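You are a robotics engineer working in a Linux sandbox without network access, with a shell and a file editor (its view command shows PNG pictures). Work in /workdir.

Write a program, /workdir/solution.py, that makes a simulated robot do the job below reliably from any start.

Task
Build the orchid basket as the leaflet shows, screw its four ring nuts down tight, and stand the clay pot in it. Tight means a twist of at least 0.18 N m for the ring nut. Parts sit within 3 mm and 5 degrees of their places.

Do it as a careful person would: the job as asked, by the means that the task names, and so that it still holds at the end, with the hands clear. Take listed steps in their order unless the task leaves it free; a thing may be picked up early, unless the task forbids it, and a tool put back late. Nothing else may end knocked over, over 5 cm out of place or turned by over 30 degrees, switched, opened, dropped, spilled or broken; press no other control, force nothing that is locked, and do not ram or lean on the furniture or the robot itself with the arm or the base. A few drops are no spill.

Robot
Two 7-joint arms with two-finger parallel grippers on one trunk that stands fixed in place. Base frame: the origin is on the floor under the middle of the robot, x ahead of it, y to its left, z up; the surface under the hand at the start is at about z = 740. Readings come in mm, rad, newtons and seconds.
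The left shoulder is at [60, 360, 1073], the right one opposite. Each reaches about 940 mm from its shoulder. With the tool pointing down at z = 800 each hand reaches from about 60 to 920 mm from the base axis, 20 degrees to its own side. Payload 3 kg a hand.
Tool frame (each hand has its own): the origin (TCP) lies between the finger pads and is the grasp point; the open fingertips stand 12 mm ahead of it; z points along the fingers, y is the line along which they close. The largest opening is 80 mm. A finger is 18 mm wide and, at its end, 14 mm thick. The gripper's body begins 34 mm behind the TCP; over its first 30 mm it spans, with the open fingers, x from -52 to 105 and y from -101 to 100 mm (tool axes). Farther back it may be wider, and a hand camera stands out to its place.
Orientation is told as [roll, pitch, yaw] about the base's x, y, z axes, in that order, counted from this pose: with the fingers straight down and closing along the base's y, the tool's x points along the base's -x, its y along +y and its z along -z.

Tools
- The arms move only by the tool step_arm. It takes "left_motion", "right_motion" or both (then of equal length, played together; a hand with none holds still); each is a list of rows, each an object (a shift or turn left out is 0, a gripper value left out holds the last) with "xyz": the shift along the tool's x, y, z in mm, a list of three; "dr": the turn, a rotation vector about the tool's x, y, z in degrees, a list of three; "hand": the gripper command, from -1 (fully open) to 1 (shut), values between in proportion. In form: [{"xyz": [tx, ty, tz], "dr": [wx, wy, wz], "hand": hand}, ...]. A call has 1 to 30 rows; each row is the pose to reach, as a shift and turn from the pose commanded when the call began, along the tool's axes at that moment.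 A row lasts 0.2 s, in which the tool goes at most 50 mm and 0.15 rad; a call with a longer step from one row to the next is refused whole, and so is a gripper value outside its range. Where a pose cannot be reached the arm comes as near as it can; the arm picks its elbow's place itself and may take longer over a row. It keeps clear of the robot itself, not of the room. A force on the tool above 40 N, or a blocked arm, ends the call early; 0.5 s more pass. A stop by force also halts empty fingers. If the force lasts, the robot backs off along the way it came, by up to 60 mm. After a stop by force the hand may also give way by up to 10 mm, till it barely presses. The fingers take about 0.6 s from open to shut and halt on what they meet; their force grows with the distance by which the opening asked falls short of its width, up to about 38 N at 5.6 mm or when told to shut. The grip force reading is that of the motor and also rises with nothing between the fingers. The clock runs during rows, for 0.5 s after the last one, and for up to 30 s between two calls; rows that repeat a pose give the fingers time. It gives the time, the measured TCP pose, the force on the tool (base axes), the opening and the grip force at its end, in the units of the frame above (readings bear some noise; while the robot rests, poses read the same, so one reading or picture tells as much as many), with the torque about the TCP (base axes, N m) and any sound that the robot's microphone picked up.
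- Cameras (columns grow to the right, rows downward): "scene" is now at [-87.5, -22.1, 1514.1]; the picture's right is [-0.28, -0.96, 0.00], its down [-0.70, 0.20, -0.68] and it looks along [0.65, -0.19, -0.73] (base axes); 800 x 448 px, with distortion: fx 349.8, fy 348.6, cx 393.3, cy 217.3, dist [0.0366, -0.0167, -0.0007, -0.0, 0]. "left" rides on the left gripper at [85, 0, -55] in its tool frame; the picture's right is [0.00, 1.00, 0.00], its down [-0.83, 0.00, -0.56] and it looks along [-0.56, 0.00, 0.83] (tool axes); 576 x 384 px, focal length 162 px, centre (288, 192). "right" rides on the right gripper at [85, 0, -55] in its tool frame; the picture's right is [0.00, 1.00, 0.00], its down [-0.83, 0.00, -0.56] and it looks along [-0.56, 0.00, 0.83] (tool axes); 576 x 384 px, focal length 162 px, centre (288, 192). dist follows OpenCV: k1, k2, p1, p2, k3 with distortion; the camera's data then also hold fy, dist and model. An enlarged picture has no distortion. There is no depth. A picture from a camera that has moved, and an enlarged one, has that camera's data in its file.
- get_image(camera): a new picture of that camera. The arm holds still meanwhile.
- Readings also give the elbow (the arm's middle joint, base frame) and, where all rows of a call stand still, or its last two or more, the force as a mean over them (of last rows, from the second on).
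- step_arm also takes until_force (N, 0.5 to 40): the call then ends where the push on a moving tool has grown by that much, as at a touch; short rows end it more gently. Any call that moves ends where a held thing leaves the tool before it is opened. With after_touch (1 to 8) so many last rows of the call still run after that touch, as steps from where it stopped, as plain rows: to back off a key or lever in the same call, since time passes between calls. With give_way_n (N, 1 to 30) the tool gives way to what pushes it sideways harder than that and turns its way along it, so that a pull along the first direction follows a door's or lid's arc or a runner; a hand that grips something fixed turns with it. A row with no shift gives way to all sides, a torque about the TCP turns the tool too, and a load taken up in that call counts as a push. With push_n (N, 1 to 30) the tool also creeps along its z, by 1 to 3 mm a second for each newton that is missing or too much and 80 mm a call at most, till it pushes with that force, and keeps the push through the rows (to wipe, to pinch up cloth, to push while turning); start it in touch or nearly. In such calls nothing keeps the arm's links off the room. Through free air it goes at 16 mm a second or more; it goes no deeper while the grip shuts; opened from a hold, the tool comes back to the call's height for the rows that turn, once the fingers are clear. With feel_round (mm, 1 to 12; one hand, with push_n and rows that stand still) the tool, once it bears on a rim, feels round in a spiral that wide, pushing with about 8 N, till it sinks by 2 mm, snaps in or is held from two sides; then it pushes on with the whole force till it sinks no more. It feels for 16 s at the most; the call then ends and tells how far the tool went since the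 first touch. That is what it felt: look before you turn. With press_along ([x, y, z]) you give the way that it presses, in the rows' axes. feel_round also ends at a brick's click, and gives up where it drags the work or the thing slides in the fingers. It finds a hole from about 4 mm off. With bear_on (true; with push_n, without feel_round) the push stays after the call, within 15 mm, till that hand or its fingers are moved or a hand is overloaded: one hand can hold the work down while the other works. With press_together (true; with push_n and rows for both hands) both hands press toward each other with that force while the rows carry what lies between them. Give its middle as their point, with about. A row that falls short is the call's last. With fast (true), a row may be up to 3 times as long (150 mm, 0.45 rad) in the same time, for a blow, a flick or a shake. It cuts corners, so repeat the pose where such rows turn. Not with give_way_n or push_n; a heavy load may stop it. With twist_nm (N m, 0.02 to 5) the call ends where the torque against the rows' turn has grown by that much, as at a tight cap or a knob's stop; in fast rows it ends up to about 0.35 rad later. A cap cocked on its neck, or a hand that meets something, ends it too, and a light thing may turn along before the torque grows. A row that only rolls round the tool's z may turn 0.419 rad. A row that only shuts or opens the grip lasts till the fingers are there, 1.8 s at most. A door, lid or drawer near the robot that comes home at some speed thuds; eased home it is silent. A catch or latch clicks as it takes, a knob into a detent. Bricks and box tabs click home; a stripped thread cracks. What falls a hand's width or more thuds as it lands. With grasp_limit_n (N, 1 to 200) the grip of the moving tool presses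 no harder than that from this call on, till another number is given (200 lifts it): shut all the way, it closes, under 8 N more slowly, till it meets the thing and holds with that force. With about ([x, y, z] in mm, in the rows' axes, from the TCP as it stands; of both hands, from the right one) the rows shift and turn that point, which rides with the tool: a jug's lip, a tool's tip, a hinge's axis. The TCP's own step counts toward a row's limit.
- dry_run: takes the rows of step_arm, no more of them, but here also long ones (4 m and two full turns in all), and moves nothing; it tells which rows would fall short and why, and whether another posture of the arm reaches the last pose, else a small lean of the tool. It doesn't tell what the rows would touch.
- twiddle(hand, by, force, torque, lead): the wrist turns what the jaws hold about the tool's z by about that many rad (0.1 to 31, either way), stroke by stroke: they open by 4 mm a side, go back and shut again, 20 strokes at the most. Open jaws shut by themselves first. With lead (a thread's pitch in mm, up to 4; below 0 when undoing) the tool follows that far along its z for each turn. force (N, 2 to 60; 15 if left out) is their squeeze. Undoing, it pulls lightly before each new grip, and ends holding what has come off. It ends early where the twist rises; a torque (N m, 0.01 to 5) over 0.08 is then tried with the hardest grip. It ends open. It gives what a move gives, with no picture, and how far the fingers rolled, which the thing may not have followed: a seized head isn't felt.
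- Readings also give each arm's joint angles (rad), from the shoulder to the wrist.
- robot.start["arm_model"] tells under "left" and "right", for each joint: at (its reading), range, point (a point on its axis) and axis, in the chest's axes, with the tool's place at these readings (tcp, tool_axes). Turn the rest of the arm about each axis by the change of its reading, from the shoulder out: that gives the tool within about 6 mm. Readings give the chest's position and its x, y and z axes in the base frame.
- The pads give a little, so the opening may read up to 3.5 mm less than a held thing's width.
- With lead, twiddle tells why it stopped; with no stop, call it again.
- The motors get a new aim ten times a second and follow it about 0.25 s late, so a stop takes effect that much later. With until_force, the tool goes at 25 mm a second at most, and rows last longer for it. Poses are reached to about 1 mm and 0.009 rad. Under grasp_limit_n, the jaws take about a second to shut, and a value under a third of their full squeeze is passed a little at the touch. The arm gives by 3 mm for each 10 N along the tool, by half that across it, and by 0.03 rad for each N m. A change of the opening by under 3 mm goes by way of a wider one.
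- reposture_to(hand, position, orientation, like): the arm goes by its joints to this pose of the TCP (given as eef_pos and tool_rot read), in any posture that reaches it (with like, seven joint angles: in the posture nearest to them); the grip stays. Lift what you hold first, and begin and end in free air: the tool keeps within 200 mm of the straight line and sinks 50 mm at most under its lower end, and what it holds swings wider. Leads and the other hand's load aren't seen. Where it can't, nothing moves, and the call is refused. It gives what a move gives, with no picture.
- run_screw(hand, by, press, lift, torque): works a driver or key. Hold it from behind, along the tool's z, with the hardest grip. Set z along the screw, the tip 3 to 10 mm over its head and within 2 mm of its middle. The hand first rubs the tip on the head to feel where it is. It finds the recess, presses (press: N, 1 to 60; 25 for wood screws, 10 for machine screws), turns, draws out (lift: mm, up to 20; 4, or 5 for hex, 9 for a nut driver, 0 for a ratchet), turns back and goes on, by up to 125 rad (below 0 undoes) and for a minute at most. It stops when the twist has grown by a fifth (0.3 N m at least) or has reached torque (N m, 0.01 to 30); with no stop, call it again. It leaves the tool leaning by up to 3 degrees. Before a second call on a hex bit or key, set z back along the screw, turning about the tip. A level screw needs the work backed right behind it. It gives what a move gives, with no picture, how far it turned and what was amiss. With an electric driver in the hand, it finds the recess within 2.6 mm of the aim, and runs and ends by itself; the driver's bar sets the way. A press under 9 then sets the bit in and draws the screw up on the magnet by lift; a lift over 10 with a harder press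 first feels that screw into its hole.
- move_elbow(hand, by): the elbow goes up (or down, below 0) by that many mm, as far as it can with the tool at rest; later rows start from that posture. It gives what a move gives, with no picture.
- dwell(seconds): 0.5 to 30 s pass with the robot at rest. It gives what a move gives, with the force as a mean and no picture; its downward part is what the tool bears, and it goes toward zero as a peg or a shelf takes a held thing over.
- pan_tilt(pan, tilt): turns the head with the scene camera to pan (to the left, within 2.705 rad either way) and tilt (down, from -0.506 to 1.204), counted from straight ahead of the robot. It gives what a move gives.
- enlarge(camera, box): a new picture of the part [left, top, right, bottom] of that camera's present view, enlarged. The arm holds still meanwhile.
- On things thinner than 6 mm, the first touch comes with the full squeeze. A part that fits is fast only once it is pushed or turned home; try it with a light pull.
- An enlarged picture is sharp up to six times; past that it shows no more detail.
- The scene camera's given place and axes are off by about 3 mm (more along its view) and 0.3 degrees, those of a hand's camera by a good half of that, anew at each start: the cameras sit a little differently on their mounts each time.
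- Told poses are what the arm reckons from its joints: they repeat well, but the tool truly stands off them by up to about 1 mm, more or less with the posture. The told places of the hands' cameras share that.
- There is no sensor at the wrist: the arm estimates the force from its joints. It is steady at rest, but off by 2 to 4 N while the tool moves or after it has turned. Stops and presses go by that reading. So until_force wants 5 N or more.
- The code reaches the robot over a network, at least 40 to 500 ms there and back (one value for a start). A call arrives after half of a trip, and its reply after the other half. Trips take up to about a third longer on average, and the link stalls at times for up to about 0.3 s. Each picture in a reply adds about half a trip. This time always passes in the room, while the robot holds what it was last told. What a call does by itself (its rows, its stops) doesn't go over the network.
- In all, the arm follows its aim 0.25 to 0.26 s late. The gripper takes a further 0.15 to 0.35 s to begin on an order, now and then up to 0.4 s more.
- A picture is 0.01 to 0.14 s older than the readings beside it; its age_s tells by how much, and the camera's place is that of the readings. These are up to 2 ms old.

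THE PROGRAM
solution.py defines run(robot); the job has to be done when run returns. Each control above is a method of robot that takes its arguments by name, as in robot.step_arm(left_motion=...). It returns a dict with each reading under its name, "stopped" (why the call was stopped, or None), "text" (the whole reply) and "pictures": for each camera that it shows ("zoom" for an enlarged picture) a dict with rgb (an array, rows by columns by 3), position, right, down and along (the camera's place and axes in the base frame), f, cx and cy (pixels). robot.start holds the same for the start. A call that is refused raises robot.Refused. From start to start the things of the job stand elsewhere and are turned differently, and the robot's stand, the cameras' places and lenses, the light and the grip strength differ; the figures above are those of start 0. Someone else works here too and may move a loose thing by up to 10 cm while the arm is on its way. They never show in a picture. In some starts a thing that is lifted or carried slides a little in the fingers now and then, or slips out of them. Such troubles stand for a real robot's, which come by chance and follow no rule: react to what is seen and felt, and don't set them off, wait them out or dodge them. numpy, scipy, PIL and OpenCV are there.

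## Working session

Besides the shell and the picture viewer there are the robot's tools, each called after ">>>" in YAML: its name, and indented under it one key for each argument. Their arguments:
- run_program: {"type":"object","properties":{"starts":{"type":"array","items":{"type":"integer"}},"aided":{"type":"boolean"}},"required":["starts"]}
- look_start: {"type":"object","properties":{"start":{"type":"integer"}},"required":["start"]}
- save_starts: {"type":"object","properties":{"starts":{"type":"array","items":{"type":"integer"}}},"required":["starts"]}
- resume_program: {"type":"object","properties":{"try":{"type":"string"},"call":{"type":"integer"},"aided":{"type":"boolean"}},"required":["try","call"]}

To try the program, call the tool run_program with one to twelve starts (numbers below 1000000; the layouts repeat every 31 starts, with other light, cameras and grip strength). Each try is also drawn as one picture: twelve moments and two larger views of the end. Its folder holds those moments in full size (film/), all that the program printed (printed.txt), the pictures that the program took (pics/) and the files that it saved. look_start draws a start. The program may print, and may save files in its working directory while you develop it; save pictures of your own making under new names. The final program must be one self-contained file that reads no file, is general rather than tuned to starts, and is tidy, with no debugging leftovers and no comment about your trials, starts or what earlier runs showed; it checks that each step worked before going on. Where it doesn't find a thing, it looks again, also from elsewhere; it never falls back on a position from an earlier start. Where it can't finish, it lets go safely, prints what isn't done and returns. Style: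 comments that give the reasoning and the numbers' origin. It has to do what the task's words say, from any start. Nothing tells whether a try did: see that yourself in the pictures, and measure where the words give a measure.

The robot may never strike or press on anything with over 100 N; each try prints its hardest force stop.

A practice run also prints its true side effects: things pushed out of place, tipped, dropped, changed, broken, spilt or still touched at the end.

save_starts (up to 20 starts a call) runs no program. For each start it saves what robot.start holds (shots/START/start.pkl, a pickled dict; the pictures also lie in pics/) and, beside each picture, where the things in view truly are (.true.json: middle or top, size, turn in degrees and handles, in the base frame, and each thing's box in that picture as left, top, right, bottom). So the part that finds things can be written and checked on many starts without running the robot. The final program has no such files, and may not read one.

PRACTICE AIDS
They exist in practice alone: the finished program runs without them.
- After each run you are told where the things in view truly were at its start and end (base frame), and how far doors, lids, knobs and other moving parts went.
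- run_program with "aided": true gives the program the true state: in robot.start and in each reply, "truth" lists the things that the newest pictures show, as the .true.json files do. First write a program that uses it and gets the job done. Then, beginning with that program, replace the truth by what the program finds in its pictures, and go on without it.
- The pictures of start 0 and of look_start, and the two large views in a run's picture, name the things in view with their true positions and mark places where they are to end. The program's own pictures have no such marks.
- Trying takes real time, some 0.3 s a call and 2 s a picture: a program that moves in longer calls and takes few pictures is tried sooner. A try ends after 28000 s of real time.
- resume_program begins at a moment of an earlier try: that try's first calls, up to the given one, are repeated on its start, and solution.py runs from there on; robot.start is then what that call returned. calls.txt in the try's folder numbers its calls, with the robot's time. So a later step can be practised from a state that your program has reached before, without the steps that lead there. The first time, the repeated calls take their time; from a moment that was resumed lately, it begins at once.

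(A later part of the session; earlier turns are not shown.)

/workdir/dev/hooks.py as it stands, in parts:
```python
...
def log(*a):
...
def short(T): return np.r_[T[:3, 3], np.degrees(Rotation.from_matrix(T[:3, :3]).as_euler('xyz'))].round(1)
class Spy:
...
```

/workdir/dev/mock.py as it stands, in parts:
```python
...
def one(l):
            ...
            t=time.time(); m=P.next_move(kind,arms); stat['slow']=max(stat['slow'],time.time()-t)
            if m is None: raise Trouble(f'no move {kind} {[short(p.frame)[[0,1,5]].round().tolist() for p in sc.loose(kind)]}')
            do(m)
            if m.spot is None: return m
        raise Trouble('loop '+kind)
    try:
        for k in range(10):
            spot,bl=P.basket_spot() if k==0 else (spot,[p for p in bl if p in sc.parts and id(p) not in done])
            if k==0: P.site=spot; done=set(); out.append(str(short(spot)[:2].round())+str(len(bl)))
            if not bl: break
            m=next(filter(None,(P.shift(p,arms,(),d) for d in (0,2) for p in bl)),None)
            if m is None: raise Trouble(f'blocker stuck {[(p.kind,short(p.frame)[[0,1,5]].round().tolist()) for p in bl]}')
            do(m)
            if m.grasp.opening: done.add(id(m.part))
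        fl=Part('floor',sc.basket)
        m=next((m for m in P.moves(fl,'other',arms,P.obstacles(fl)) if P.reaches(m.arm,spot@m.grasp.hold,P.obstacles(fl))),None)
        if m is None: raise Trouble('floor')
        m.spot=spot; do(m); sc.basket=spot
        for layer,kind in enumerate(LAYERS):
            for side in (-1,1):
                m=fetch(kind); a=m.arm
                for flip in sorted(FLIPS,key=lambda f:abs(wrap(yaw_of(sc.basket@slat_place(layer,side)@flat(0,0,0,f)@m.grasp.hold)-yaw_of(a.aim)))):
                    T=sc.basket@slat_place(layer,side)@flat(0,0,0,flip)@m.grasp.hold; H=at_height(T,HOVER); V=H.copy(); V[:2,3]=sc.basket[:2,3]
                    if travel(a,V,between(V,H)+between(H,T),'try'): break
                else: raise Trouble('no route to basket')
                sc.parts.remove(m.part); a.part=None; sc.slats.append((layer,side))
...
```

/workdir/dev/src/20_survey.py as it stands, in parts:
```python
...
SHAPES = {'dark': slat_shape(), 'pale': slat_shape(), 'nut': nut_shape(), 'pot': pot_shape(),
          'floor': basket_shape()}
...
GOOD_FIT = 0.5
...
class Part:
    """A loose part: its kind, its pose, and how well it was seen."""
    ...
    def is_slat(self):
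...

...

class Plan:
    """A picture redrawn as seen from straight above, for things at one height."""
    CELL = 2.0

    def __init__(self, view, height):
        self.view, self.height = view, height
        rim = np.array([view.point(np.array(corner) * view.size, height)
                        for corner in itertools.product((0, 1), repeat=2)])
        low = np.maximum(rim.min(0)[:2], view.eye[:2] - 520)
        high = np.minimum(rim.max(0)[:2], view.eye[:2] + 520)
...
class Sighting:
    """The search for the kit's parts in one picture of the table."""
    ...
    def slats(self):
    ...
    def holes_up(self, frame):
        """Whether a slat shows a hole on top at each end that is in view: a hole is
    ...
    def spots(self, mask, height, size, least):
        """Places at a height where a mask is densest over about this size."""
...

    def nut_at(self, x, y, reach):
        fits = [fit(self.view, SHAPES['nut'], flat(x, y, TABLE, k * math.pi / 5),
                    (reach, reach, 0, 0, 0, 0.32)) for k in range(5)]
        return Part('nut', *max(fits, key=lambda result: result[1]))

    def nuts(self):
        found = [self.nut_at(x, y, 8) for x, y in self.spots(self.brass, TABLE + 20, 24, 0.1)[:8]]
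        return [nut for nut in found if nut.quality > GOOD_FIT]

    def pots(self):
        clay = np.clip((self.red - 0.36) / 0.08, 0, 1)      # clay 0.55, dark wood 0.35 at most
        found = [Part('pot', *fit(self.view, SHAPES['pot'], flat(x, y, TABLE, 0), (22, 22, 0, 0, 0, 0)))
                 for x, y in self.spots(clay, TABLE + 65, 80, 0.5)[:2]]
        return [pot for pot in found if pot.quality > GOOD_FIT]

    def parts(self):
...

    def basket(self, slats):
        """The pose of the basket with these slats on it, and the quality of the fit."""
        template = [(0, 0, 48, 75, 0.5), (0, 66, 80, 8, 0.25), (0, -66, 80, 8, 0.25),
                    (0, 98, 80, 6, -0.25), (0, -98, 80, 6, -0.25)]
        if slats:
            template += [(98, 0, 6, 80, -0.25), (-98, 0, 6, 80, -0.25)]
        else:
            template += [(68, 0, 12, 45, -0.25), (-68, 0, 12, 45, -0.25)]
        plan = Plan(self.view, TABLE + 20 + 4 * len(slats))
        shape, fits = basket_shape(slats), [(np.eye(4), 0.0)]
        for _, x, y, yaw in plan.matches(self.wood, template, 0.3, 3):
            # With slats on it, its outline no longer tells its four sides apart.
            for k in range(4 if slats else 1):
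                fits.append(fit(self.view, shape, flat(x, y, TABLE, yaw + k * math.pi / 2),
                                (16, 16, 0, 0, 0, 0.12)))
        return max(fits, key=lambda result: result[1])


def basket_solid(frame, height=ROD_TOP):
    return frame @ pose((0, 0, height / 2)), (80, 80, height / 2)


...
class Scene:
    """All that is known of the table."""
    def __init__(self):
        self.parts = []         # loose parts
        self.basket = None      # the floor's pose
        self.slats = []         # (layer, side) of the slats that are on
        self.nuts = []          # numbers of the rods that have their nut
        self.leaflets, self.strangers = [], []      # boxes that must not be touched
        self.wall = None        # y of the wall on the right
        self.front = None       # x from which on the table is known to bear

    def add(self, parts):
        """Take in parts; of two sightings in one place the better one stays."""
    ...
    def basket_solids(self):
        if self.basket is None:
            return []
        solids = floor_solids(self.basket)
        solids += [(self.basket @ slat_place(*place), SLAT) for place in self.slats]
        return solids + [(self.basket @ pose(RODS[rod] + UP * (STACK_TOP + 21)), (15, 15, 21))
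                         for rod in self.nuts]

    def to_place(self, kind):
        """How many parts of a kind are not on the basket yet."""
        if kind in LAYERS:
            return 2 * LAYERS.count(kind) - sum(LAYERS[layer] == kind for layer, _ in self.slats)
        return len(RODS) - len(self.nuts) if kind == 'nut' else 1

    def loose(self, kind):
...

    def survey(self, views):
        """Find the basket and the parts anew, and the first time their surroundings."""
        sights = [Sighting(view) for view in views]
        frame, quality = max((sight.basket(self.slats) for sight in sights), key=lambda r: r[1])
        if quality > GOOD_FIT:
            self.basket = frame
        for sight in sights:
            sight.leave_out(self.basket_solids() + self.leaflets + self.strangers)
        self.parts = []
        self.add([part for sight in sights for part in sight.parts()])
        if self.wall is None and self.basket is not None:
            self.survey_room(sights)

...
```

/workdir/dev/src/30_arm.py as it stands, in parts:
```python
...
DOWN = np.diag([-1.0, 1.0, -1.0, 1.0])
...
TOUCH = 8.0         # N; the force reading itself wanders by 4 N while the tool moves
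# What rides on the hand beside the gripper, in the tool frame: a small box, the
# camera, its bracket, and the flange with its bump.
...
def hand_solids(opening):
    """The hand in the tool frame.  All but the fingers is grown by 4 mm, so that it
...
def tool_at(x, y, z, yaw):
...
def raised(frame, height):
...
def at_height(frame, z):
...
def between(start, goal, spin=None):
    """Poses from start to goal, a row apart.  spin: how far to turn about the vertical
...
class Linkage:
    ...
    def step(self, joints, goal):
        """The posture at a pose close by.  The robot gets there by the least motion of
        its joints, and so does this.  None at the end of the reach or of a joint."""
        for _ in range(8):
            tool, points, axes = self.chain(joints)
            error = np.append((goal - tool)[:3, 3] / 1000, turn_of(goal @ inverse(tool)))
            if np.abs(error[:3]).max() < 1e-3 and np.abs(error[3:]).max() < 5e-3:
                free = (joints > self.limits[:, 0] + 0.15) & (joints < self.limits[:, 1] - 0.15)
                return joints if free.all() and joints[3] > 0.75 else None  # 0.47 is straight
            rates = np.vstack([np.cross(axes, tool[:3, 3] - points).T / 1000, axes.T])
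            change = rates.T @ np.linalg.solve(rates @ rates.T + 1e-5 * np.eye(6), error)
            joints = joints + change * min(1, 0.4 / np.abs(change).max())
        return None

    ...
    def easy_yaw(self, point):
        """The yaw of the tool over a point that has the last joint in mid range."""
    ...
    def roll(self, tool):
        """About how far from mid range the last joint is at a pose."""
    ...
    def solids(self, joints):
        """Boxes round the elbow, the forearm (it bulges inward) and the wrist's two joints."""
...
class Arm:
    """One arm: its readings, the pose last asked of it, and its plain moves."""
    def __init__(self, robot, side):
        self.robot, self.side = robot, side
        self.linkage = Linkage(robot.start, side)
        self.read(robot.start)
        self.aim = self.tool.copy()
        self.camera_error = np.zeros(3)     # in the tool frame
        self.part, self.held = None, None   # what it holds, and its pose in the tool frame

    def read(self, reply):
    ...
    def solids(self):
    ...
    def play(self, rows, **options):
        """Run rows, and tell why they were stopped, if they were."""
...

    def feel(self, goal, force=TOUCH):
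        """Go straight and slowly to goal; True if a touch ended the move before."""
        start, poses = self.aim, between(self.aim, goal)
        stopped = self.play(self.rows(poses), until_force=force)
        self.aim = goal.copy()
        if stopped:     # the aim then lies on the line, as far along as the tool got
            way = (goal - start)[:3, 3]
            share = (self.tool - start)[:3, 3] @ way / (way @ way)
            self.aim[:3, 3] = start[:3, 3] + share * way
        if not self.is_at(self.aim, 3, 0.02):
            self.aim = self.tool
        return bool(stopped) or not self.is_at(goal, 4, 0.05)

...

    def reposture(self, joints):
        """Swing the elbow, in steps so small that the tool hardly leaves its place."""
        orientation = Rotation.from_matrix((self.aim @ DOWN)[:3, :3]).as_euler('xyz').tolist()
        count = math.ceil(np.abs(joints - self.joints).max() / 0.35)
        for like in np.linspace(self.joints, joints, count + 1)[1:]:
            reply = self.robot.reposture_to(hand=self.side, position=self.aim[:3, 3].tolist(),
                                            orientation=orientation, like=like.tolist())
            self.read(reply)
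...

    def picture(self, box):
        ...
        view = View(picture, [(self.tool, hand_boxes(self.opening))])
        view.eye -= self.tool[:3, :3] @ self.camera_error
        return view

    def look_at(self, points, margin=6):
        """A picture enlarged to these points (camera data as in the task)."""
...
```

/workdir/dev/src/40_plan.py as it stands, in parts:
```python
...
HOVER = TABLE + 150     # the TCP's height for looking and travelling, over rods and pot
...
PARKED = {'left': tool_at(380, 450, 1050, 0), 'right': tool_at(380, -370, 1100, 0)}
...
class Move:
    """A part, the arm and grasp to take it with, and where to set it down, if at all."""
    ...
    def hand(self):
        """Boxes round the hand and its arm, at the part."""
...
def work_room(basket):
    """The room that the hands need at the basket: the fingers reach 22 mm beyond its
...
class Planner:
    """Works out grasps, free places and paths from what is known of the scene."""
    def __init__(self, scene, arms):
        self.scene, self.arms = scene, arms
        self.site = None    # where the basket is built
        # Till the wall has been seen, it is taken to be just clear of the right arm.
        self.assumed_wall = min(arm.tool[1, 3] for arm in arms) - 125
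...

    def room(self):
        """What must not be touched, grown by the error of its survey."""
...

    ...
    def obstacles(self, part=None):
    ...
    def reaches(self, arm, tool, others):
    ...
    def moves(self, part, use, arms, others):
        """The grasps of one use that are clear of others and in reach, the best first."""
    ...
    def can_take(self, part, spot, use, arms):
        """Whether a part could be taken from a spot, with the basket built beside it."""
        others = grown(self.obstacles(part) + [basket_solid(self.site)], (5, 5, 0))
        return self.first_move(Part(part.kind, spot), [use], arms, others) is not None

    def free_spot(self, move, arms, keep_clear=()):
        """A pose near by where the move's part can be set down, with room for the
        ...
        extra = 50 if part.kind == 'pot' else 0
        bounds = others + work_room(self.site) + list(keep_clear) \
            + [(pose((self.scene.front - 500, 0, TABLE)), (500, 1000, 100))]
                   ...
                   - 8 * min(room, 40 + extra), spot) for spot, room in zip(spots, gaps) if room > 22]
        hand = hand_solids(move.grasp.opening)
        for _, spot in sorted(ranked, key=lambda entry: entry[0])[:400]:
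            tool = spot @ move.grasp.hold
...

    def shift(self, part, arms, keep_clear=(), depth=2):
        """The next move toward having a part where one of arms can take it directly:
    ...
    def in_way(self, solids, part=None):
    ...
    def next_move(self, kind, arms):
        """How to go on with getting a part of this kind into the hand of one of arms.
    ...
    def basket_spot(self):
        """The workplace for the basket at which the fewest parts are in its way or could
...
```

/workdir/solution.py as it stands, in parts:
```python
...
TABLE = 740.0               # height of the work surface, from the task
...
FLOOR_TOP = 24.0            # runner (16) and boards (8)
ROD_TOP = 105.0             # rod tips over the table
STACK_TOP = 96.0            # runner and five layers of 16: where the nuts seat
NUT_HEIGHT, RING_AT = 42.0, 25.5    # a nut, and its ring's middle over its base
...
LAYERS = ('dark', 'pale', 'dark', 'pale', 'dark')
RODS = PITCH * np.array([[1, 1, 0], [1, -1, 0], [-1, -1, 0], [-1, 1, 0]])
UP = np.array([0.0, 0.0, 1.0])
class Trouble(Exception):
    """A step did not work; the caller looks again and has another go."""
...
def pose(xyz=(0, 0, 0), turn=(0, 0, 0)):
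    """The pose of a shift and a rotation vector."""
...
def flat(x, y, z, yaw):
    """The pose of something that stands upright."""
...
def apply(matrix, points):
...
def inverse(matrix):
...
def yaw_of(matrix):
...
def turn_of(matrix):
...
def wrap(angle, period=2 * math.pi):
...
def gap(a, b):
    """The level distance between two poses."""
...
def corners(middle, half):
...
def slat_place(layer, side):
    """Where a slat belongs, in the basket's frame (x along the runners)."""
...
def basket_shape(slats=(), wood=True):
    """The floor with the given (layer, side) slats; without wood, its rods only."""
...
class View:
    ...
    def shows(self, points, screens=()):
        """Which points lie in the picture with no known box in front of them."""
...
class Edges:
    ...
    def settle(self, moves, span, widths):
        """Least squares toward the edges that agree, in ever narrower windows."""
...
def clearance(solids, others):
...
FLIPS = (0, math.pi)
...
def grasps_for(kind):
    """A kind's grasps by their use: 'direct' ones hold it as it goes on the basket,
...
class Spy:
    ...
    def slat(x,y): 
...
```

```bash
cd /workdir/dev; python - <<'E'
p='src/30_arm.py'; s=open(p).read()
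s=s.replace("""                return joints if free.all() and joints[3] > 0.75 else None  # 0.47 is straight
""","""                # The elbow is straight at 0.47, the wrist at 0; there the arm loses its way.
                return joints if free.all() and joints[3] > 0.75 and joints[5] > 0.15 else None
""")
s=s.replace('''    def feel(self, goal''','''    def settle(self):
        """Take out the millimetre or so by which the tool stands off its aim."""
        goal, self.aim = self.aim, self.tool
        self.move(goal)

    def feel(self, goal''')
s=s.replace('''    def reposture(self''','''    def holds(self):
        """Whether the opening is that of the part which it has taken."""
        return self.part is not None and GRIPPED[self.part.kind][0] < self.opening < GRIPPED[self.part.kind][1]

    def reposture(self''')
s=s.replace('''# What rides on''','''# Openings that tell of a part in the fingers: slats are 18 mm wide, rods and rings 6,
# a ring on edge 31, the pot's wall 5.
GRIPPED = {'dark': (14, 21), 'pale': (14, 21), 'nut': (3, 33), 'pot': (2.5, 12), 'floor': (3, 9)}
# What rides on''')
s=s.replace("        self.camera_error = np.zeros(3)     # in the tool frame\n","        self.camera_error = None            # in the tool frame, once it is measured\n")
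s=s.replace("""        view.eye -= self.tool[:3, :3] @ self.camera_error
""","""        if self.camera_error is not None:
            view.eye -= self.tool[:3, :3] @ self.camera_error
        if self.part:
            view.screens.append((self.tool @ self.held, SHAPES[self.part.kind].boxes))
""")
open(p,'w').write(s)

p='src/20_survey.py'; s=open(p).read()
old=s[s.index("    def nut_at("):s.index("    def pots(")]
s=s.replace(old,'''    def nuts(self):
        found = [Part('nut', *fit_nut(self.view, flat(x, y, TABLE, 0), 8))
                 for x, y in self.spots(self.brass, TABLE + 20, 24, 0.1)[:8]]
        return [nut for nut in found if nut.quality > GOOD_FIT]

''')
s=s.replace('''class Plan:
''','''def fit_nut(view, frame, reach, height=0):
    """Fit a standing nut, whichever way its ring is turned."""
    return max((fit(view, SHAPES['nut'], frame @ flat(0, 0, 0, k * math.pi / 5),
                    (reach, reach, height, 0, 0, 0.32)) for k in range(-2, 3)), key=lambda r: r[1])


class Plan:
''')
old=s[s.index("    def basket(self, slats):"):s.index("        template = [(0, 0, 48, 75")]
s=s.replace(old,'''    def basket(self, slats, before):
        """The pose of the basket with these slats on it, and the quality of the fit."""
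''')
old=s[s.index("            # With slats on it, its outline"):s.index("        return max(fits, key=lambda result: result[1])\n\n\ndef basket_solid")]
s=s.replace(old,'''            if slats:       # its outline then no longer tells its four sides apart
                yaw = yaw_of(before) + wrap(yaw - yaw_of(before), math.pi / 2)
            fits.append(fit(self.view, shape, flat(x, y, TABLE, yaw), (16, 16, 0, 0, 0, 0.12)))
''')
s=s.replace("sight.basket(self.slats) for sight in sights), key=lambda r: r[1])","sight.basket(self.slats, self.basket) for sight in sights),\n                             key=lambda result: result[1])")
s=s.replace("""        self.nuts = []          # numbers of the rods that have their nut
""","""        self.nuts = []          # numbers of the rods that have their nut
        self.potted = False     # whether the pot is in
""")
s=s.replace("""        return solids + [(self.basket @ pose(RODS""","""        solids += Part('pot', raised(self.basket, FLOOR_TOP)).solids() * self.potted
        return solids + [(self.basket @ pose(RODS""")
s=s.replace("if kind == 'nut' else 1\n","if kind == 'nut' else 1 - self.potted\n")
open(p,'w').write(s)

p='src/40_plan.py'; s=open(p).read()
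s=s.replace("        self.site = None    # where the basket is built\n","        self.target = None  # where the basket is to go, while that is being cleared\n")
s=s.replace("basket_solid(self.site)","basket_solid(self.site())").replace("work_room(self.site)","work_room(self.site())")
s=s.replace('''    def room(self):''','''    def site(self):
        return self.scene.basket if self.target is None else self.target

    def room(self):''')
s=s.replace('''        hand = hand_solids(move.grasp.opening)
''','''        hand = hand_solids(move.grasp.opening)
''')
open(p,'w').write(s)
p='mock.py'; s=open(p).read()
s=s.replace("P.site=spot","P.target=spot").replace("sc.basket=spot","sc.basket=spot; P.target=None"); open(p,'w').write(s)
E
cat > src/50_hands.py <<'E'
# ---------------------------------------------------------------- handling parts
# How far a part is searched for round the place where it was last seen, along and
# about its own axes: on the table, and in the hand.
ON_TABLE = {'dark': (14, 9, 0, 0, 0, 0.09), 'pale': (14, 9, 0, 0, 0, 0.09),
            'pot': (14, 14, 0, 0, 0, 0), 'floor': (12, 12, 0, 0, 0, 0.09)}
IN_HAND = {'dark': (12, 1.5, 4, 0.01, 0.12, 0.015), 'pale': (12, 1.5, 4, 0.01, 0.12, 0.015),
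           'nut': (6, 1.5, 3, 0.02, 0.2, 0.02), 'pot': (6, 6, 4, 0.12, 0.12, 0)}


class Hands:
    """The two arms at work: to survey the table, and to take, set down and fetch parts."""

    def __init__(self, robot):
        self.arms = [Arm(robot, side) for side in ('right', 'left')]
        self.scene = Scene()
        self.planner = Planner(self.scene, self.arms)
        self.surveys = 0

    def go(self, arm, options):
        """Travel to the first of some (goal, poses that must be possible from there)
        to which there is a clear path, and give its number."""
        for number, (goal, then) in enumerate(options):
            route = self.planner.route(arm, goal, then)
            if route is None:
                continue
            for posture, leg in route:
                if posture is not None:
                    arm.reposture(posture)
                arm.run(leg, None if arm.part else 80)
                if arm.part and not arm.holds():
                    raise Trouble(f'the {arm.part.kind} part slipped out of the fingers')
            return number
        raise Trouble(f'the {arm.side} arm has no clear path')

    def park(self, arm):
        place = PARKED[arm.side]
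        if np.linalg.norm((arm.aim - place)[:3, 3]) > 5:
            self.go(arm, [(place @ pose(turn=turn * UP), ()) for turn in (0, -0.8, 0.8, -1.6, 1.6)])

    def travel(self, arm, options):
        """As go, once the other arm is out of the way."""
        for other in self.arms:
            if other is not arm:
                self.park(other)
        return self.go(arm, options)

    def survey(self):
        """Look over the table from about 380 mm up, near and far with each hand.  If a
        part is not seen, it may be hidden or in a glare: look from other places too."""
        views = []
        for _ in range(3):
            dx, dy = ((0, 0), (-45, 70), (30, -45), (-20, -30), (10, 40))[self.surveys % 5]
            self.surveys += 1
            for arm, y in zip(self.arms, (-260, 130)):
                for x, z, pitch in ((545, 1072, 0.3), (725, 1095, 0)):
                    self.travel(arm, [(pose((x + dx - back, y + dy, z), (0, pitch, 0)) @ DOWN, ())
                                      for back in (0, 50, 100)])
                    views.append(arm.picture([132, 27, 444, 235]))
            self.scene.survey(views)
            if self.scene.basket is not None and all(
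                    len(self.scene.loose(kind)) == self.scene.to_place(kind) for kind in IN_HAND):
                return
        if self.scene.basket is None:
            raise Trouble('the basket floor is not to be seen')

    def find_again(self, view, part):
        """Fit a part on the table anew; False if it is not where it was."""
        if part.kind == 'nut':
            frame, quality = fit_nut(view, part.frame, 9)
        else:
            frame, quality = fit(view, SHAPES[part.kind], part.frame, ON_TABLE[part.kind])
        # A slat's long edges fit even if it has slid along; its holes don't.
        if quality < GOOD_FIT or part.is_slat() and not Sighting(view).holes_up(frame):
            return False
        part.frame = frame
        return True

    def look_round(self, arm, part):
        """Measure a part and its neighbours from close by: things may have been moved."""
        view = arm.look_at(apply(part.frame, corners((0, 0, 10), (95, 95, 15))))
        if not self.find_again(view, part):
            raise Trouble(f'the {part.kind} part is not where it was')
        for other in self.scene.parts:
            if other is not part and view.shows(apply(other.frame, SHAPES[other.kind].points())).mean() > 0.6:
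                self.find_again(view, other)

    def find_held(self, arm, view):
        """Measure how the part sits in the fingers, where it may have slid."""
        bare = copy.copy(view)
        bare.screens = view.screens[:1]
        kind = arm.part.kind
        for scale in ((1, 1, 1, 1, 1, 1), (3, 1, 2, 1, 3, 1)):
            frame, quality = fit(bare, SHAPES[kind], arm.tool @ arm.held, np.multiply(IN_HAND[kind], scale))
            if quality > GOOD_FIT:
                arm.held = inverse(arm.tool) @ frame
                return
        raise Trouble(f'the {kind} part is not seen in the hand')

    def reach(self, move):
        """Bring the fingers down to a move's part.  False if a close look shows that the
        move has to be planned anew."""
        arm, part, planned = move.arm, move.part, move.tool()
        hover = at_height(planned, HOVER)
        then = between(hover, planned)
        if not move.grasp.opening:
            then += between(planned, move.spot @ move.grasp.tool)
        self.travel(arm, [(hover, then)])
        before = part.frame
        self.look_round(arm, part)
        if not move.grasp.opening:
            move.spot = move.spot @ inverse(before) @ part.frame
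        if np.linalg.norm(turn_of(inverse(planned) @ move.tool())) > 0.2 \
                or clearance(move.solids(), self.planner.obstacles(part)) < -0.5:
            return False
        arm.move(at_height(move.tool(), HOVER - 15), move.grasp.opening)
        arm.settle()
        if arm.feel(raised(move.tool(), 0 if move.grasp.opening else 6)):
            raise Trouble(f'the hand met something on its way down to the {part.kind} part')
        return True

    def take(self, move):
        arm = move.arm
        arm.grip(0)
        arm.part, arm.held = move.part, inverse(move.grasp.hold)
        if not arm.holds():
            arm.part = None
            raise Trouble(f'the fingers did not close on the {move.part.kind} part')
        arm.move(at_height(arm.aim, HOVER))
        if not arm.holds():
            raise Trouble(f'the {move.part.kind} part slipped out of the fingers')

    def let_go(self, arm, opening):
        """Open the fingers no wider than there is room for, and rise."""
        arm.grip(opening)
        arm.part = None
        arm.move(at_height(arm.aim, max(HOVER, arm.aim[2, 3] + 45)))

    def set_down(self, arm, spot, opening):
        tool = spot @ inverse(arm.held)
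        hover = at_height(tool, HOVER)
        self.travel(arm, [(hover, between(hover, tool))])
        arm.feel(raised(tool, -1))
        if not arm.holds() or arm.tool[2, 3] > tool[2, 3] + 10:
            raise Trouble(f'the {arm.part.kind} part did not come down on the table')
        arm.part.frame = spot
        self.let_go(arm, opening)

    def draw(self, move):
        """Draw a slat along.  The arm yields by 3 to 5 mm to the 8 N that this takes."""
        arm = move.arm
        if not arm.feel(raised(move.tool(), -5)):
            raise Trouble('the fingertips did not meet the slat')
        pressed = raised(arm.tool, -3)
        arm.aim = arm.tool
        pull = (move.spot - move.part.frame)[:3, 3]
        steps = np.linspace(0 * pull, pull, math.ceil(np.linalg.norm(pull) / 7) + 1)
        arm.run([pressed] + [pose(step) @ pressed for step in steps])
        move.part.frame = move.spot
        arm.aim = pose(pull) @ pressed
        arm.move(at_height(arm.aim, HOVER))

    def carry_out(self, move):
        """Do a move; False if it has to be planned anew."""
        if not self.reach(move):
            return False
        if not move.grasp.opening:
            self.draw(move)
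            return True
        self.take(move)
        if move.spot is not None:
            self.set_down(move.arm, move.spot, move.grasp.opening)
        return True

    def fetch(self, kind):
        """Get a part into the hand of an arm that can work at the basket; gives that arm."""
        arms = [arm for arm in self.arms
                if 440 < gap(self.scene.basket, pose(arm.linkage.shoulder)) < 715]
        for _ in range(10):
            move = self.planner.next_move(kind, arms)
            if move is None:
                break
            if self.carry_out(move) and move.spot is None:
                return move.arm
        raise Trouble(f'no {kind} part is to be had')


E
cat > src/60_job.py <<'E'
# ---------------------------------------------------------------- the job
TIGHT = 0.3         # N m: the 0.18 asked for, and twice the error of the reading
PRESS = 25          # N on a nut being tightened: the table then holds the basket to 0.4 N m
STROKE = (-1.9, math.pi - 1.9)      # the wrist's roll at both ends of a half turn
CLEAR_OF_RING = 44  # an opening that passes round a ring of 31 mm


def roll_rows(angle, advance=0.0):
    """Rows that roll the tool about its own axis, and move it along that."""
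    count = math.ceil(abs(angle) / 0.4)
    return [{'dr': [0, 0, math.degrees(angle) * k / count], 'xyz': [0, 0, advance * k / count]}
            for k in range(1, count + 1)]


class Job(Hands):
    """The steps of the leaflet.  Each one checks its result, or raises Trouble."""

    def __init__(self, robot):
        super().__init__(robot)
        self.refused = robot.Refused
        self.tight = set()      # rods whose nuts are tight
        self.centred = False    # whether the pot was seen in its place

    def look_at_basket(self, arm, span=ON_TABLE['floor']):
        """Measure the basket's place in a picture that also shows what the hand holds."""
        scene = self.scene
        points = apply(scene.basket, corners(ROD_TOP / 2 * UP, (85, 85, ROD_TOP / 2)))
        if arm.part:
            points = np.vstack([points, apply(arm.tool @ arm.held, SHAPES[arm.part.kind].points())])
        view = arm.look_at(points)
        view.screens += [(raised(scene.basket, FLOOR_TOP), SHAPES['pot'].boxes)] * scene.potted
        frame, quality = fit(view, basket_shape(scene.slats), scene.basket, span)
        if quality < GOOD_FIT:
            raise Trouble('the basket is not where it was')
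        scene.basket = frame
        return view

    def site_basket(self):
        """Clear a place that both arms reach, and carry the floor there by a rod."""
        planner = self.planner
        planner.target, blockers = planner.basket_spot()
        for _ in range(12):
            move = next(filter(None, (planner.shift(part, self.arms, depth=depth)
                                      for depth in (0, 2) for part in blockers)), None)
            if move is None:
                break
            if self.carry_out(move) and move.grasp.opening and move.part in blockers:
                blockers.remove(move.part)
        if planner.in_way(work_room(planner.target)):
            raise Trouble('the place for the basket is not clear')
        floor = Part('floor', self.scene.basket)
        others = planner.obstacles(floor)
        for move in planner.moves(floor, 'other', self.arms, others):
            move.spot = planner.target
            if planner.reaches(move.arm, move.spot @ move.grasp.hold, others) and self.carry_out(move):
                self.scene.basket, planner.target = floor.frame, None
                return
        raise Trouble('the basket floor cannot be carried')

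    def calibrate(self):
        """A camera sits up to 3 mm off its told place.  That shows as twice the shift
        between two sights of the basket with the hand turned half round."""
        arm = next(arm for arm in self.arms[::-1] if arm.camera_error is None)
        x, y, _ = middle = self.scene.basket[:3, 3]
        sights = []
        for turn in (-math.pi / 2, math.pi / 2):
            self.travel(arm, [(tool_at(x, y, HOVER + 10, arm.linkage.easy_yaw(middle) + turn), ())])
            self.look_at_basket(arm, (12, 12, 5, 0, 0, 0.09))
            sights.append(self.scene.basket[:3, 3])
        true = np.append(np.mean(sights, 0)[:2], TABLE)
        error = (sights[1] - true) @ arm.tool[:3, :3]
        self.scene.basket = flat(*true, yaw_of(self.scene.basket))
        if np.linalg.norm(error) > 7:
            raise Trouble('the basket moved between two looks')
        arm.camera_error = error

    def add_slat(self):
        scene = self.scene
        layer = len(scene.slats) // 2
        arm = self.fetch(LAYERS[layer])

        def seat(side, flip):
            return scene.basket @ slat_place(layer, side) @ flat(0, 0, 0, flip) @ inverse(arm.held)

        def between_rods(side, flip):
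            """From here the camera sees all four rods beside the slat."""
            tool = seat(side, flip)
            lookout = at_height(tool, HOVER + 5)
            lookout[:2, 3] = scene.basket[:2, 3]
            return lookout, between(lookout, at_height(tool, HOVER)) + between(at_height(tool, HOVER), tool)
        choices = [(side, flip) for side in (-1, 1) for flip in FLIPS if (layer, side) not in scene.slats]
        choices.sort(key=lambda choice: abs(arm.linkage.roll(seat(*choice))))
        choice = choices[self.travel(arm, [between_rods(*choice) for choice in choices])]
        for _ in range(3):
            self.find_held(arm, self.look_at_basket(arm))
            # Slid further than this, it would bring the camera or the hand down on a rod.
            if not -28 < arm.held[0, 3] < 1 or abs(arm.held[2, 0]) > 0.06:
                raise Trouble('the slat has slid in the fingers')
            goal = seat(*choice)
            on_tips = raised(goal, ROD_TOP - 16 * (layer + 1))
            arm.move(raised(on_tips, 25))
            arm.move(raised(on_tips, 7))
            arm.settle()
            # Lower than 39 mm a finger would meet the floor; the slat drops the rest.
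            arm.feel(at_height(goal, max(goal[2, 3] - 1, TABLE + 39)))
            if not arm.holds():
                raise Trouble('the slat slipped out of the fingers')
            if arm.tool[2, 3] < on_tips[2, 3] - 6:
                break
            arm.move(at_height(arm.aim, HOVER + 5))
            arm.move(between_rods(*choice)[0])
        else:
            raise Trouble('the slat does not go on the rods')
        lookout = between_rods(*choice)[0]
        scene.parts.remove(arm.part)
        self.let_go(arm, 27)
        arm.move(lookout, 80)
        view = self.look_at_basket(arm)
        place = scene.basket @ slat_place(layer, choice[0])
        frame, quality = fit(view, SHAPES['pale'], place, (2, 2, 8, 0, 0.08, 0.01))
        if quality < GOOD_FIT or abs(frame[2, 3] - place[2, 3]) > 3:
            raise Trouble('the slat is not seen in its place')
        scene.slats.append((layer, choice[0]))

    def rod_tip(self, rod):
        return apply(self.scene.basket, RODS[rod] + ROD_TOP * UP)

    def over_rod(self, arm, rod):
        """The hand over a rod at the start of a half turn, and the poses of that turn,
        with the 1 rad more that tightening may take."""
        x, y, z = tip = self.rod_tip(rod)
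        yaw = arm.linkage.easy_yaw(tip) - STROKE[0]
        high, low = (tool_at(x, y, z + height, yaw) for height in (60, 20))
        return high, [low] + between(low, low @ pose(turn=(math.pi + 1) * UP), -math.pi - 1)

    def add_nut(self):
        """Set a nut on a rod and give it the half turn that keeps it there."""
        scene = self.scene
        arm = self.fetch('nut')
        if arm.opening > 8:
            raise Trouble('the nut is pinched on edge')
        rods = sorted(set(range(len(RODS))) - set(scene.nuts),
                      key=lambda rod: abs(gap(pose(self.rod_tip(rod)), pose(arm.linkage.shoulder)) - 550))
        rod = rods[self.travel(arm, [self.over_rod(arm, rod) for rod in rods])]
        for _ in range(3):
            self.find_held(arm, self.look_at_basket(arm))
            if np.linalg.norm(arm.held[:2, 2]) > 0.15:
                raise Trouble('the nut has tipped in the fingers')
            on_tip = flat(*self.rod_tip(rod), yaw_of(arm.tool @ arm.held))
            arm.move(raised(on_tip, 6) @ inverse(arm.held))
            arm.settle()
            # The rod's tip enters by 2 mm; a nut that misses it comes down 9 mm.
            arm.feel(raised(on_tip, -7) @ inverse(arm.held), 6)
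            if not arm.holds():
                raise Trouble('the nut slipped out of the fingers')
            if (arm.tool @ arm.held)[2, 3] > on_tip[2, 3] - 5:
                break
            arm.move(self.over_rod(arm, rod)[0])
        else:
            raise Trouble('the nut does not go on the rod')
        arm.aim = arm.tool
        grip = inverse(on_tip) @ arm.aim
        arm.play(arm.rows([on_tip @ flat(0, 0, 0, -angle) @ grip
                           for angle in np.linspace(0, math.pi, 24)]), push_n=5)
        arm.aim = arm.tool
        scene.parts.remove(arm.part)
        scene.nuts.append(rod)
        self.let_go(arm, CLEAR_OF_RING)

    def find_nut(self, arm, rod):
        """The pose of the nut on a rod, seen from above."""
        self.look_at_basket(arm)
        place = pose(self.rod_tip(rod) - 5 * UP)
        view = arm.look_at(apply(place, corners(20 * UP, (25, 25, 30))))
        frame, quality = fit_nut(view, place, 2, 6)
        if quality < GOOD_FIT or gap(frame, place) > 3:
            self.scene.nuts.remove(rod)
            raise Trouble('the nut is not on its rod')
        return frame

    def turn_nut(self, arm, idle):
        """Turn the held nut to the end of a stroke, bearing down so that the basket stays.
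        Gives the twist at the end.  Past its seat a nut gains 0.01 N m a degree."""
        def turn(angle, **options):
            stopped = arm.play(roll_rows(angle), push_n=PRESS, bear_on=True, **options)
            arm.play([{}] * 4, push_n=PRESS, bear_on=True)
            return stopped, arm.torque[2] - idle
        for _ in range(12):
            left = STROKE[1] - arm.linkage.roll(arm.tool)
            stopped, twist = turn(left, twist_nm=0.25) if left > 0.15 else turn(0.12)
            while 0.1 < twist < TIGHT and arm.linkage.roll(arm.tool) < STROKE[1] + 0.9:
                stopped, twist = turn(0.14)
            if twist >= TIGHT or arm.linkage.roll(arm.tool) > STROKE[1] - 0.15:
                break
        return twist

    def tighten(self):
        """Run a nut down in half turns.  It goes 1 mm a turn, so 12 or so seat it."""
        rod = next(rod for rod in self.scene.nuts if rod not in self.tight)
        arm = min(self.arms, key=lambda arm: gap(arm.aim, pose(self.rod_tip(rod))))
        high, stroke = self.over_rod(arm, rod)
        self.travel(arm, [(high, stroke)])
        nut = self.find_nut(arm, rod)
        x, y, _ = self.rod_tip(rod)
        seated = TABLE + STACK_TOP + RING_AT + 1.5
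        height = max(nut[2, 3] + RING_AT + 1.5, seated)
        yaw = yaw_of(high @ DOWN) + wrap(yaw_of(nut) - yaw_of(high @ DOWN) + 1, math.pi) - 1
        arm.move(tool_at(x, y, high[2, 3], yaw), CLEAR_OF_RING)
        arm.settle()
        if arm.feel(tool_at(x, y, height, yaw)):
            raise Trouble('the hand met something on its way down to the nut')
        arm.grip(0)
        idle = 0.0
        for _ in range(24):
            if not 3 < arm.opening < 9:
                raise Trouble('the fingers did not close on the ring')
            before = arm.linkage.roll(arm.tool)
            if height > seated + 2.5:
                arm.play(roll_rows(STROKE[1] - before, 0.5) + roll_rows(STROKE[1] - before, 0.5)[-1:] * 3)
                idle = arm.torque[2]
            elif self.turn_nut(arm, idle) >= TIGHT:
                break
            height = max(height - (arm.linkage.roll(arm.tool) - before) / (2 * math.pi), seated)
            yaw = yaw_of(arm.tool @ DOWN)
            arm.grip(CLEAR_OF_RING)
            back = inverse(arm.tool) @ tool_at(x, y, height, yaw)
            rows = [dict(row, xyz=back[:3, 3].tolist()) for row in roll_rows(-math.pi)]
            arm.play(rows + [dict(rows[-1], hand=1)])
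        else:
            raise Trouble('the nut does not come tight')
        arm.grip(CLEAR_OF_RING)
        arm.aim = arm.tool
        arm.move(at_height(arm.aim, high[2, 3]), 80)
        if self.find_nut(arm, rod)[2, 3] > TABLE + STACK_TOP + 3:
            raise Trouble('the nut binds above its seat')
        self.tight.add(rod)

    def pot_seats(self, hold):
        """The tool's poses with the pot in its place and the fingers over a pale side,
        which is the lower one."""
        around = math.atan2(hold[1, 3], hold[0, 3])
        return [self.scene.basket @ flat(0, 0, FLOOR_TOP, side * math.pi / 2 - around) @ hold
                for side in (-1, 1)]

    def add_pot(self):
        scene = self.scene
        arm = self.fetch('pot')
        rise = STACK_TOP + NUT_HEIGHT + 20 - FLOOR_TOP      # the foot then clears the nuts
        side = self.travel(arm, [(raised(seat, rise), between(raised(seat, rise), seat))
                                 for seat in self.pot_seats(inverse(arm.held))])
        self.find_held(arm, self.look_at_basket(arm))
        seat = self.pot_seats(inverse(arm.held))[side]
        arm.move(raised(seat, rise - 10))
        arm.settle()
        arm.feel(raised(seat, -3))
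        if not arm.holds() or arm.tool[2, 3] > seat[2, 3] + 5:
            raise Trouble('the pot did not come down on the floor')
        scene.parts.remove(arm.part)
        scene.potted = True
        self.let_go(arm, 24)

    def centre_pot(self):
        scene = self.scene
        arm = min(self.arms, key=lambda arm: gap(arm.aim, scene.basket))
        x, y, _ = scene.basket[:3, 3]
        self.travel(arm, [(tool_at(x, y, HOVER + 70, yaw_of(arm.aim @ DOWN)), ())])
        view = self.look_at_basket(arm)
        view.screens.pop()
        place = raised(scene.basket, FLOOR_TOP)
        frame, quality = fit(view, SHAPES['pot'], place, (12, 12, 0, 0, 0, 0))
        print('pot off by', gap(frame, place), quality)
        self.centred = True

    def next_step(self):
        scene = self.scene
        if scene.basket is None:
            return self.survey
        if not scene.slats and (self.planner.target is not None or not self.sited):
            return self.site_basket
        if any(arm.camera_error is None for arm in self.arms):
            return self.calibrate
        if len(scene.slats) < 2 * len(LAYERS):
            return self.add_slat
        if len(self.tight) < len(scene.nuts):
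            return self.tighten
        if len(scene.nuts) < len(RODS):
            return self.add_nut
        if not scene.potted:
            return self.add_pot
        return None if self.centred else self.centre_pot

    def free_hands(self):
        """Set down whatever is held, and raise the hands."""
        for arm in self.arms:
            arm.aim = arm.tool
            if not arm.holds():
                if arm.tool[2, 3] < HOVER - 5:
                    self.let_go(arm, min(max(arm.opening + 9, 20), 80))
                arm.part = None
                continue
            arm.move(at_height(arm.aim, max(HOVER, arm.aim[2, 3])))
            grasp = copy.copy(grasps_for(arm.part.kind)['other'][0])
            grasp.hold, grasp.opening = inverse(arm.held), round(arm.opening) + 10
            spot = self.planner.free_spot(Move(arm, arm.part, grasp), self.arms)
            self.set_down(arm, arm.part.frame if spot is None else spot, grasp.opening)

    def work(self):
        failures = 0
        while self.next_step() and failures < 6:
            try:
                if failures:
                    self.free_hands()
                    self.survey()
                self.next_step()()
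                failures = 0
            except (Trouble, self.refused) as trouble:
                print('Trying again:', trouble)
                failures += 1
        self.free_hands()
        for arm in self.arms:
            self.park(arm)


def run(robot):
    Job(robot).work()
E
python - <<'E'
p='/workdir/dev/src/60_job.py'; s=open(p).read()
s=s.replace("""        self.tight = set() ""","""        self.sited = False      # whether the basket was carried to its place
        self.tight = set() """).replace("""floor.frame, None
""","""floor.frame, None
                self.sited = True
""").replace("if not scene.slats and (self.planner.target is not None or not self.sited):","if not self.sited:")
open(p,'w').write(s)
E
cat > trace.py <<'E'
_run, _fit = run, fit
STATE = {}
def fit(view, shape, frame, span):
    out = _fit(view, shape, frame, span)
    if not STATE.get('quiet'): STATE.setdefault('fits', []).append(out)
    return out
def near_truth(frame, word):
    T = [t for t in STATE['spy'].truth if word in t['name']]
    if not T: return ''
    t = min(T, key=lambda t: math.hypot(*(np.array(t['centre'][:2]) - frame[:2, 3])))
    return f"d{(frame[:3, 3] - t['centre']).round(1)} dyaw {wrap(math.degrees(yaw_of(frame)) - t['yaw'], 180):.1f} tilt {t.get('tilt')}"
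WORD = dict(dark='dark', pale='pale', nut='nut', pot='pot', floor='basket')
def best(): 
    f = STATE.get('fits') or [(np.eye(4), 0)]; return max(f, key=lambda r: r[1])
def wrapm(cls, name, before=None, after=None):
    f = getattr(cls, name)
    def g(self, *a, **k):
        STATE['fits'] = []; t = time.time()
        if before: log(STATE['spy'].n, name, before(self, *a, **k))
        try: r = f(self, *a, **k)
        except Exception as e:
            if not getattr(e, 'seen', 0):
                e.seen = 1; log(STATE['spy'].n, '!!', name, repr(e)[:300], 'q', round(best()[1], 2), short(best()[0]))
                if not isinstance(e, Trouble): log(traceback.format_exc())
            raise
        if after: log(STATE['spy'].n, '  ', name, after(self, r, *a, **k))
        return r
    setattr(cls, name, g)
for n in ('site_basket', 'calibrate', 'add_slat', 'add_nut', 'tighten', 'add_pot', 'centre_pot', 'free_hands'):
    def bef(s):
        pickle.dump(dict(scene=s.scene.__dict__ | {'parts': [(p.kind, p.frame) for p in s.scene.parts]}, errs=[a.camera_error for a in s.arms], job={k: v for k, v in s.__dict__.items() if k not in ('arms', 'scene', 'planner', 'refused')}), open(f"st{STATE['spy'].n}.pkl", 'wb'))
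        return f"t={STATE['spy'].last.get('clock')} real {time.time() - STATE['t0']:.0f}"
    wrapm(Job, n, bef, (lambda s, r: [a.camera_error for a in s.arms]) if n == 'calibrate' else None)
wrapm(Hands, 'survey', None, lambda s, r: {k: len(s.scene.loose(k)) for k in IN_HAND})
wrapm(Hands, 'carry_out', lambda s, m: f"{m.arm.side[0]} {m.part.kind} {short(m.part.frame)[[0, 1, 5]]} o{m.grasp.opening:.0f} tilt {math.degrees(math.acos(min(1, -m.tool()[2, 2]))):.0f} {'' if m.spot is None else short(m.spot)[[0, 1, 5]]}")
wrapm(Hands, 'look_round', None, lambda s, r, a, p: near_truth(p.frame, WORD[p.kind]) + f" q {max([q for f, q in STATE['fits'] if gap(f, p.frame) < 3] + [0]):.2f}")
wrapm(Hands, 'find_held', None, lambda s, r, a, v: f"{short(a.held @ DOWN)} q {best()[1]:.2f} " + near_truth(a.tool @ a.held, WORD[a.part.kind]))
wrapm(Job, 'look_at_basket', None, lambda s, r, *a: f"q {best()[1]:.2f} " + near_truth(s.scene.basket, 'basket'))
wrapm(Job, 'find_nut', None, lambda s, r, *a: f"q {best()[1]:.2f} z {r[2, 3]:.1f} " + near_truth(r, 'nut'))
wrapm(Job, 'turn_nut', None, lambda s, r, a, *k: f"{r} open {a.opening}")
def run(robot):
    STATE['spy'], STATE['t0'] = Spy(robot), time.time()
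    job = Job(STATE['spy'])
    if RESUME:
        d = pickle.loads(bytes.fromhex(RESUME)); job.scene.__dict__.update(d['scene']); job.scene.parts = [Part(k, f) for k, f in job.scene.parts]; job.__dict__.update(d['job'])
        for a, e in zip(job.arms, d['errs']): a.camera_error = e
    if STOP:
        nxt = job.next_step
        job.next_step = lambda: None if eval(STOP, {'job': job, 'n': STATE['spy'].n, 'S': job.scene}) else nxt()
    job.work()
    log('end real', round(time.time() - STATE['t0']))
E
cat > build.sh <<'E'
# usage: build.sh [stop expression] [state pickle]
cd /workdir/dev; (cat src/*.py hooks.py; echo "STOP = '''$1'''"; echo "RESUME = '$( [ -n "$2" ] && python -c "import sys;print(open('$2','rb').read().hex())")'"; cat trace.py) > ../solution.py; python -m py_compile ../solution.py
E
sh build.sh "len(S.slats)>=3 or n>260"; export OMP_NUM_THREADS=1 OPENBLAS_NUM_THREADS=1; python mock.py | grep -v ' ok$'
```

```text
(no output)
```

>>> run_program:
  starts: [30]
  aided: true

```text
start 30: the program crashed; ended at 5 s after 3 calls; force stops 0; side effects: none; picture: runs/020_start30/film.png
truly, at the start (base frame, mm): basket floor middle [635.0, -85.0, 792.0], turned -99.0 degrees; dark slat middle [463.0, 235.0, 748.0], turned -93.0 degrees; dark slat middle [564.0, 121.0, 748.0], turned -74.0 degrees; pale slat middle [518.0, -235.0, 748.0], turned 91.0 degrees; pale slat middle [531.0, -442.0, 748.0], turned -5.0 degrees; dark slat middle [631.0, 154.0, 748.0], turned -87.0 degrees; dark slat middle [676.0, 108.0, 748.0], turned -95.0 degrees; pale slat middle [578.0, -272.0, 748.0], turned -107.0 degrees; pale slat middle [665.0, -359.0, 748.0], turned -93.0 degrees; dark slat middle [719.0, 108.0, 748.0], turned -92.0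 degrees; dark slat middle [761.0, 27.0, 748.0], turned -95.0 degrees; clay pot middle [765.0, -335.0, 785.0], turned 90.0 degrees; ring nut middle [508.0, -31.0, 761.0], turned 0.0 degrees; ring nut middle [646.0, -211.0, 761.0], turned 122.0 degrees; ring nut middle [778.0, -208.0, 761.0], turned -125.0 degrees; ring nut middle [410.0, -84.0, 761.0], turned -4.0 degrees
truly, at the end (base frame, mm): basket floor middle [635.0, -85.0, 792.0], turned -99.0 degrees; dark slat middle [463.0, 235.0, 748.0], turned -93.0 degrees; dark slat middle [564.0, 121.0, 748.0], turned -74.0 degrees; pale slat middle [518.0, -235.0, 748.0], turned 91.0 degrees; pale slat middle [531.0, -442.0, 748.0], turned -5.0 degrees; dark slat middle [631.0, 154.0, 748.0], turned -87.0 degrees; dark slat middle [676.0, 108.0, 748.0], turned -95.0 degrees; pale slat middle [578.0, -272.0, 748.0], turned -107.0 degrees; pale slat middle [665.0, -359.0, 748.0], turned -93.0 degrees; dark slat middle [719.0, 108.0, 748.0], turned -92.0 degrees; dark slat middle [761.0, 27.0, 748.0], turned -95.0 degrees; clay pot middle [765.0, -335.0, 785.0], turned 90.0 degrees; ring nut middle [508.0, -31.0, 761.0], turned 0.0 degrees; ring nut middle [646.0, -211.0, 761.0], turned 122.0 degrees; ring nut middle [778.0, -208.0, 761.0], turned -125.0 degrees; ring nut middle [410.0, -84.0, 761.0], turned -4.0 degrees
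Traceback (most recent call last):
  File "solution.py", line 1988, in run
    job.work()
    ~~~~~~~~^^
  File "solution.py", line 1901, in work
    self.next_step()()
    ~~~~~~~~~~~~~~~~^^
  File "solution.py", line 1958, in g
    try: r = f(self, *a, **k)
             ~^^^^^^^^^^^^^^^
  File "solution.py", line 1457, in survey
    views.append(arm.picture([132, 27, 444, 235]))
                 ~~~~~~~~~~~^^^^^^^^^^^^^^^^^^^^^
  File "solution.py", line 987, in picture
    picture = self.robot.enlarge(camera=self.side, box=box)['pictures']['zoom']
              ~~~~~~~~~~~~~~~~~~^^^^^^^^^^^^^^^^^^^^^^^^^^^
  File "solution.py", line 1932, in call
    pickle.dump(dict(pic=r['pictures']['zoom'], truth=r.get('truth'), pos=r[side + '_eef_pos'], rot=r[side + '_tool_rot'], opening=r[side + '_opening']), open(f'p{s.n}.pkl', 'wb'))
                                                                          ~^^^^^^^^^^^^^^^^^^^
KeyError: 'right_eef_pos'
```

```bash
cd /workdir; cd $(ls -d runs/* | tail -1); cut -c1-200 log.txt | head -70
```

```text
3 !! survey KeyError('right_eef_pos') q 0 [0. 0. 0. 0. 0. 0.]
Traceback (most recent call last):
  File "solution.py", line 1958, in g
    try: r = f(self, *a, **k)
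             ~^^^^^^^^^^^^^^^
  File "solution.py", line 1457, in survey
    views.append(arm.picture([132, 27, 444, 235]))
                 ~~~~~~~~~~~^^^^^^^^^^^^^^^^^^^^^
  File "solution.py", line 987, in picture
    picture = self.robot.enlarge(camera=self.side, box=box)['pictures']['zoom']
              ~~~~~~~~~~~~~~~~~~^^^^^^^^^^^^^^^^^^^^^^^^^^^
  File "solution.py", line 1932, in call
    pickle.dump(dict(pic=r['pictures']['zoom'], truth=r.get('truth'), pos=r[side + '_eef_pos'], rot=r[side + '_tool_rot'], opening=r[side + '_opening']), open(f'p{s.n}.pkl', 'wb'))
                                                                          ~^^^^^^^^^^^^^^^^^^^
KeyError: 'right_eef_pos'
```

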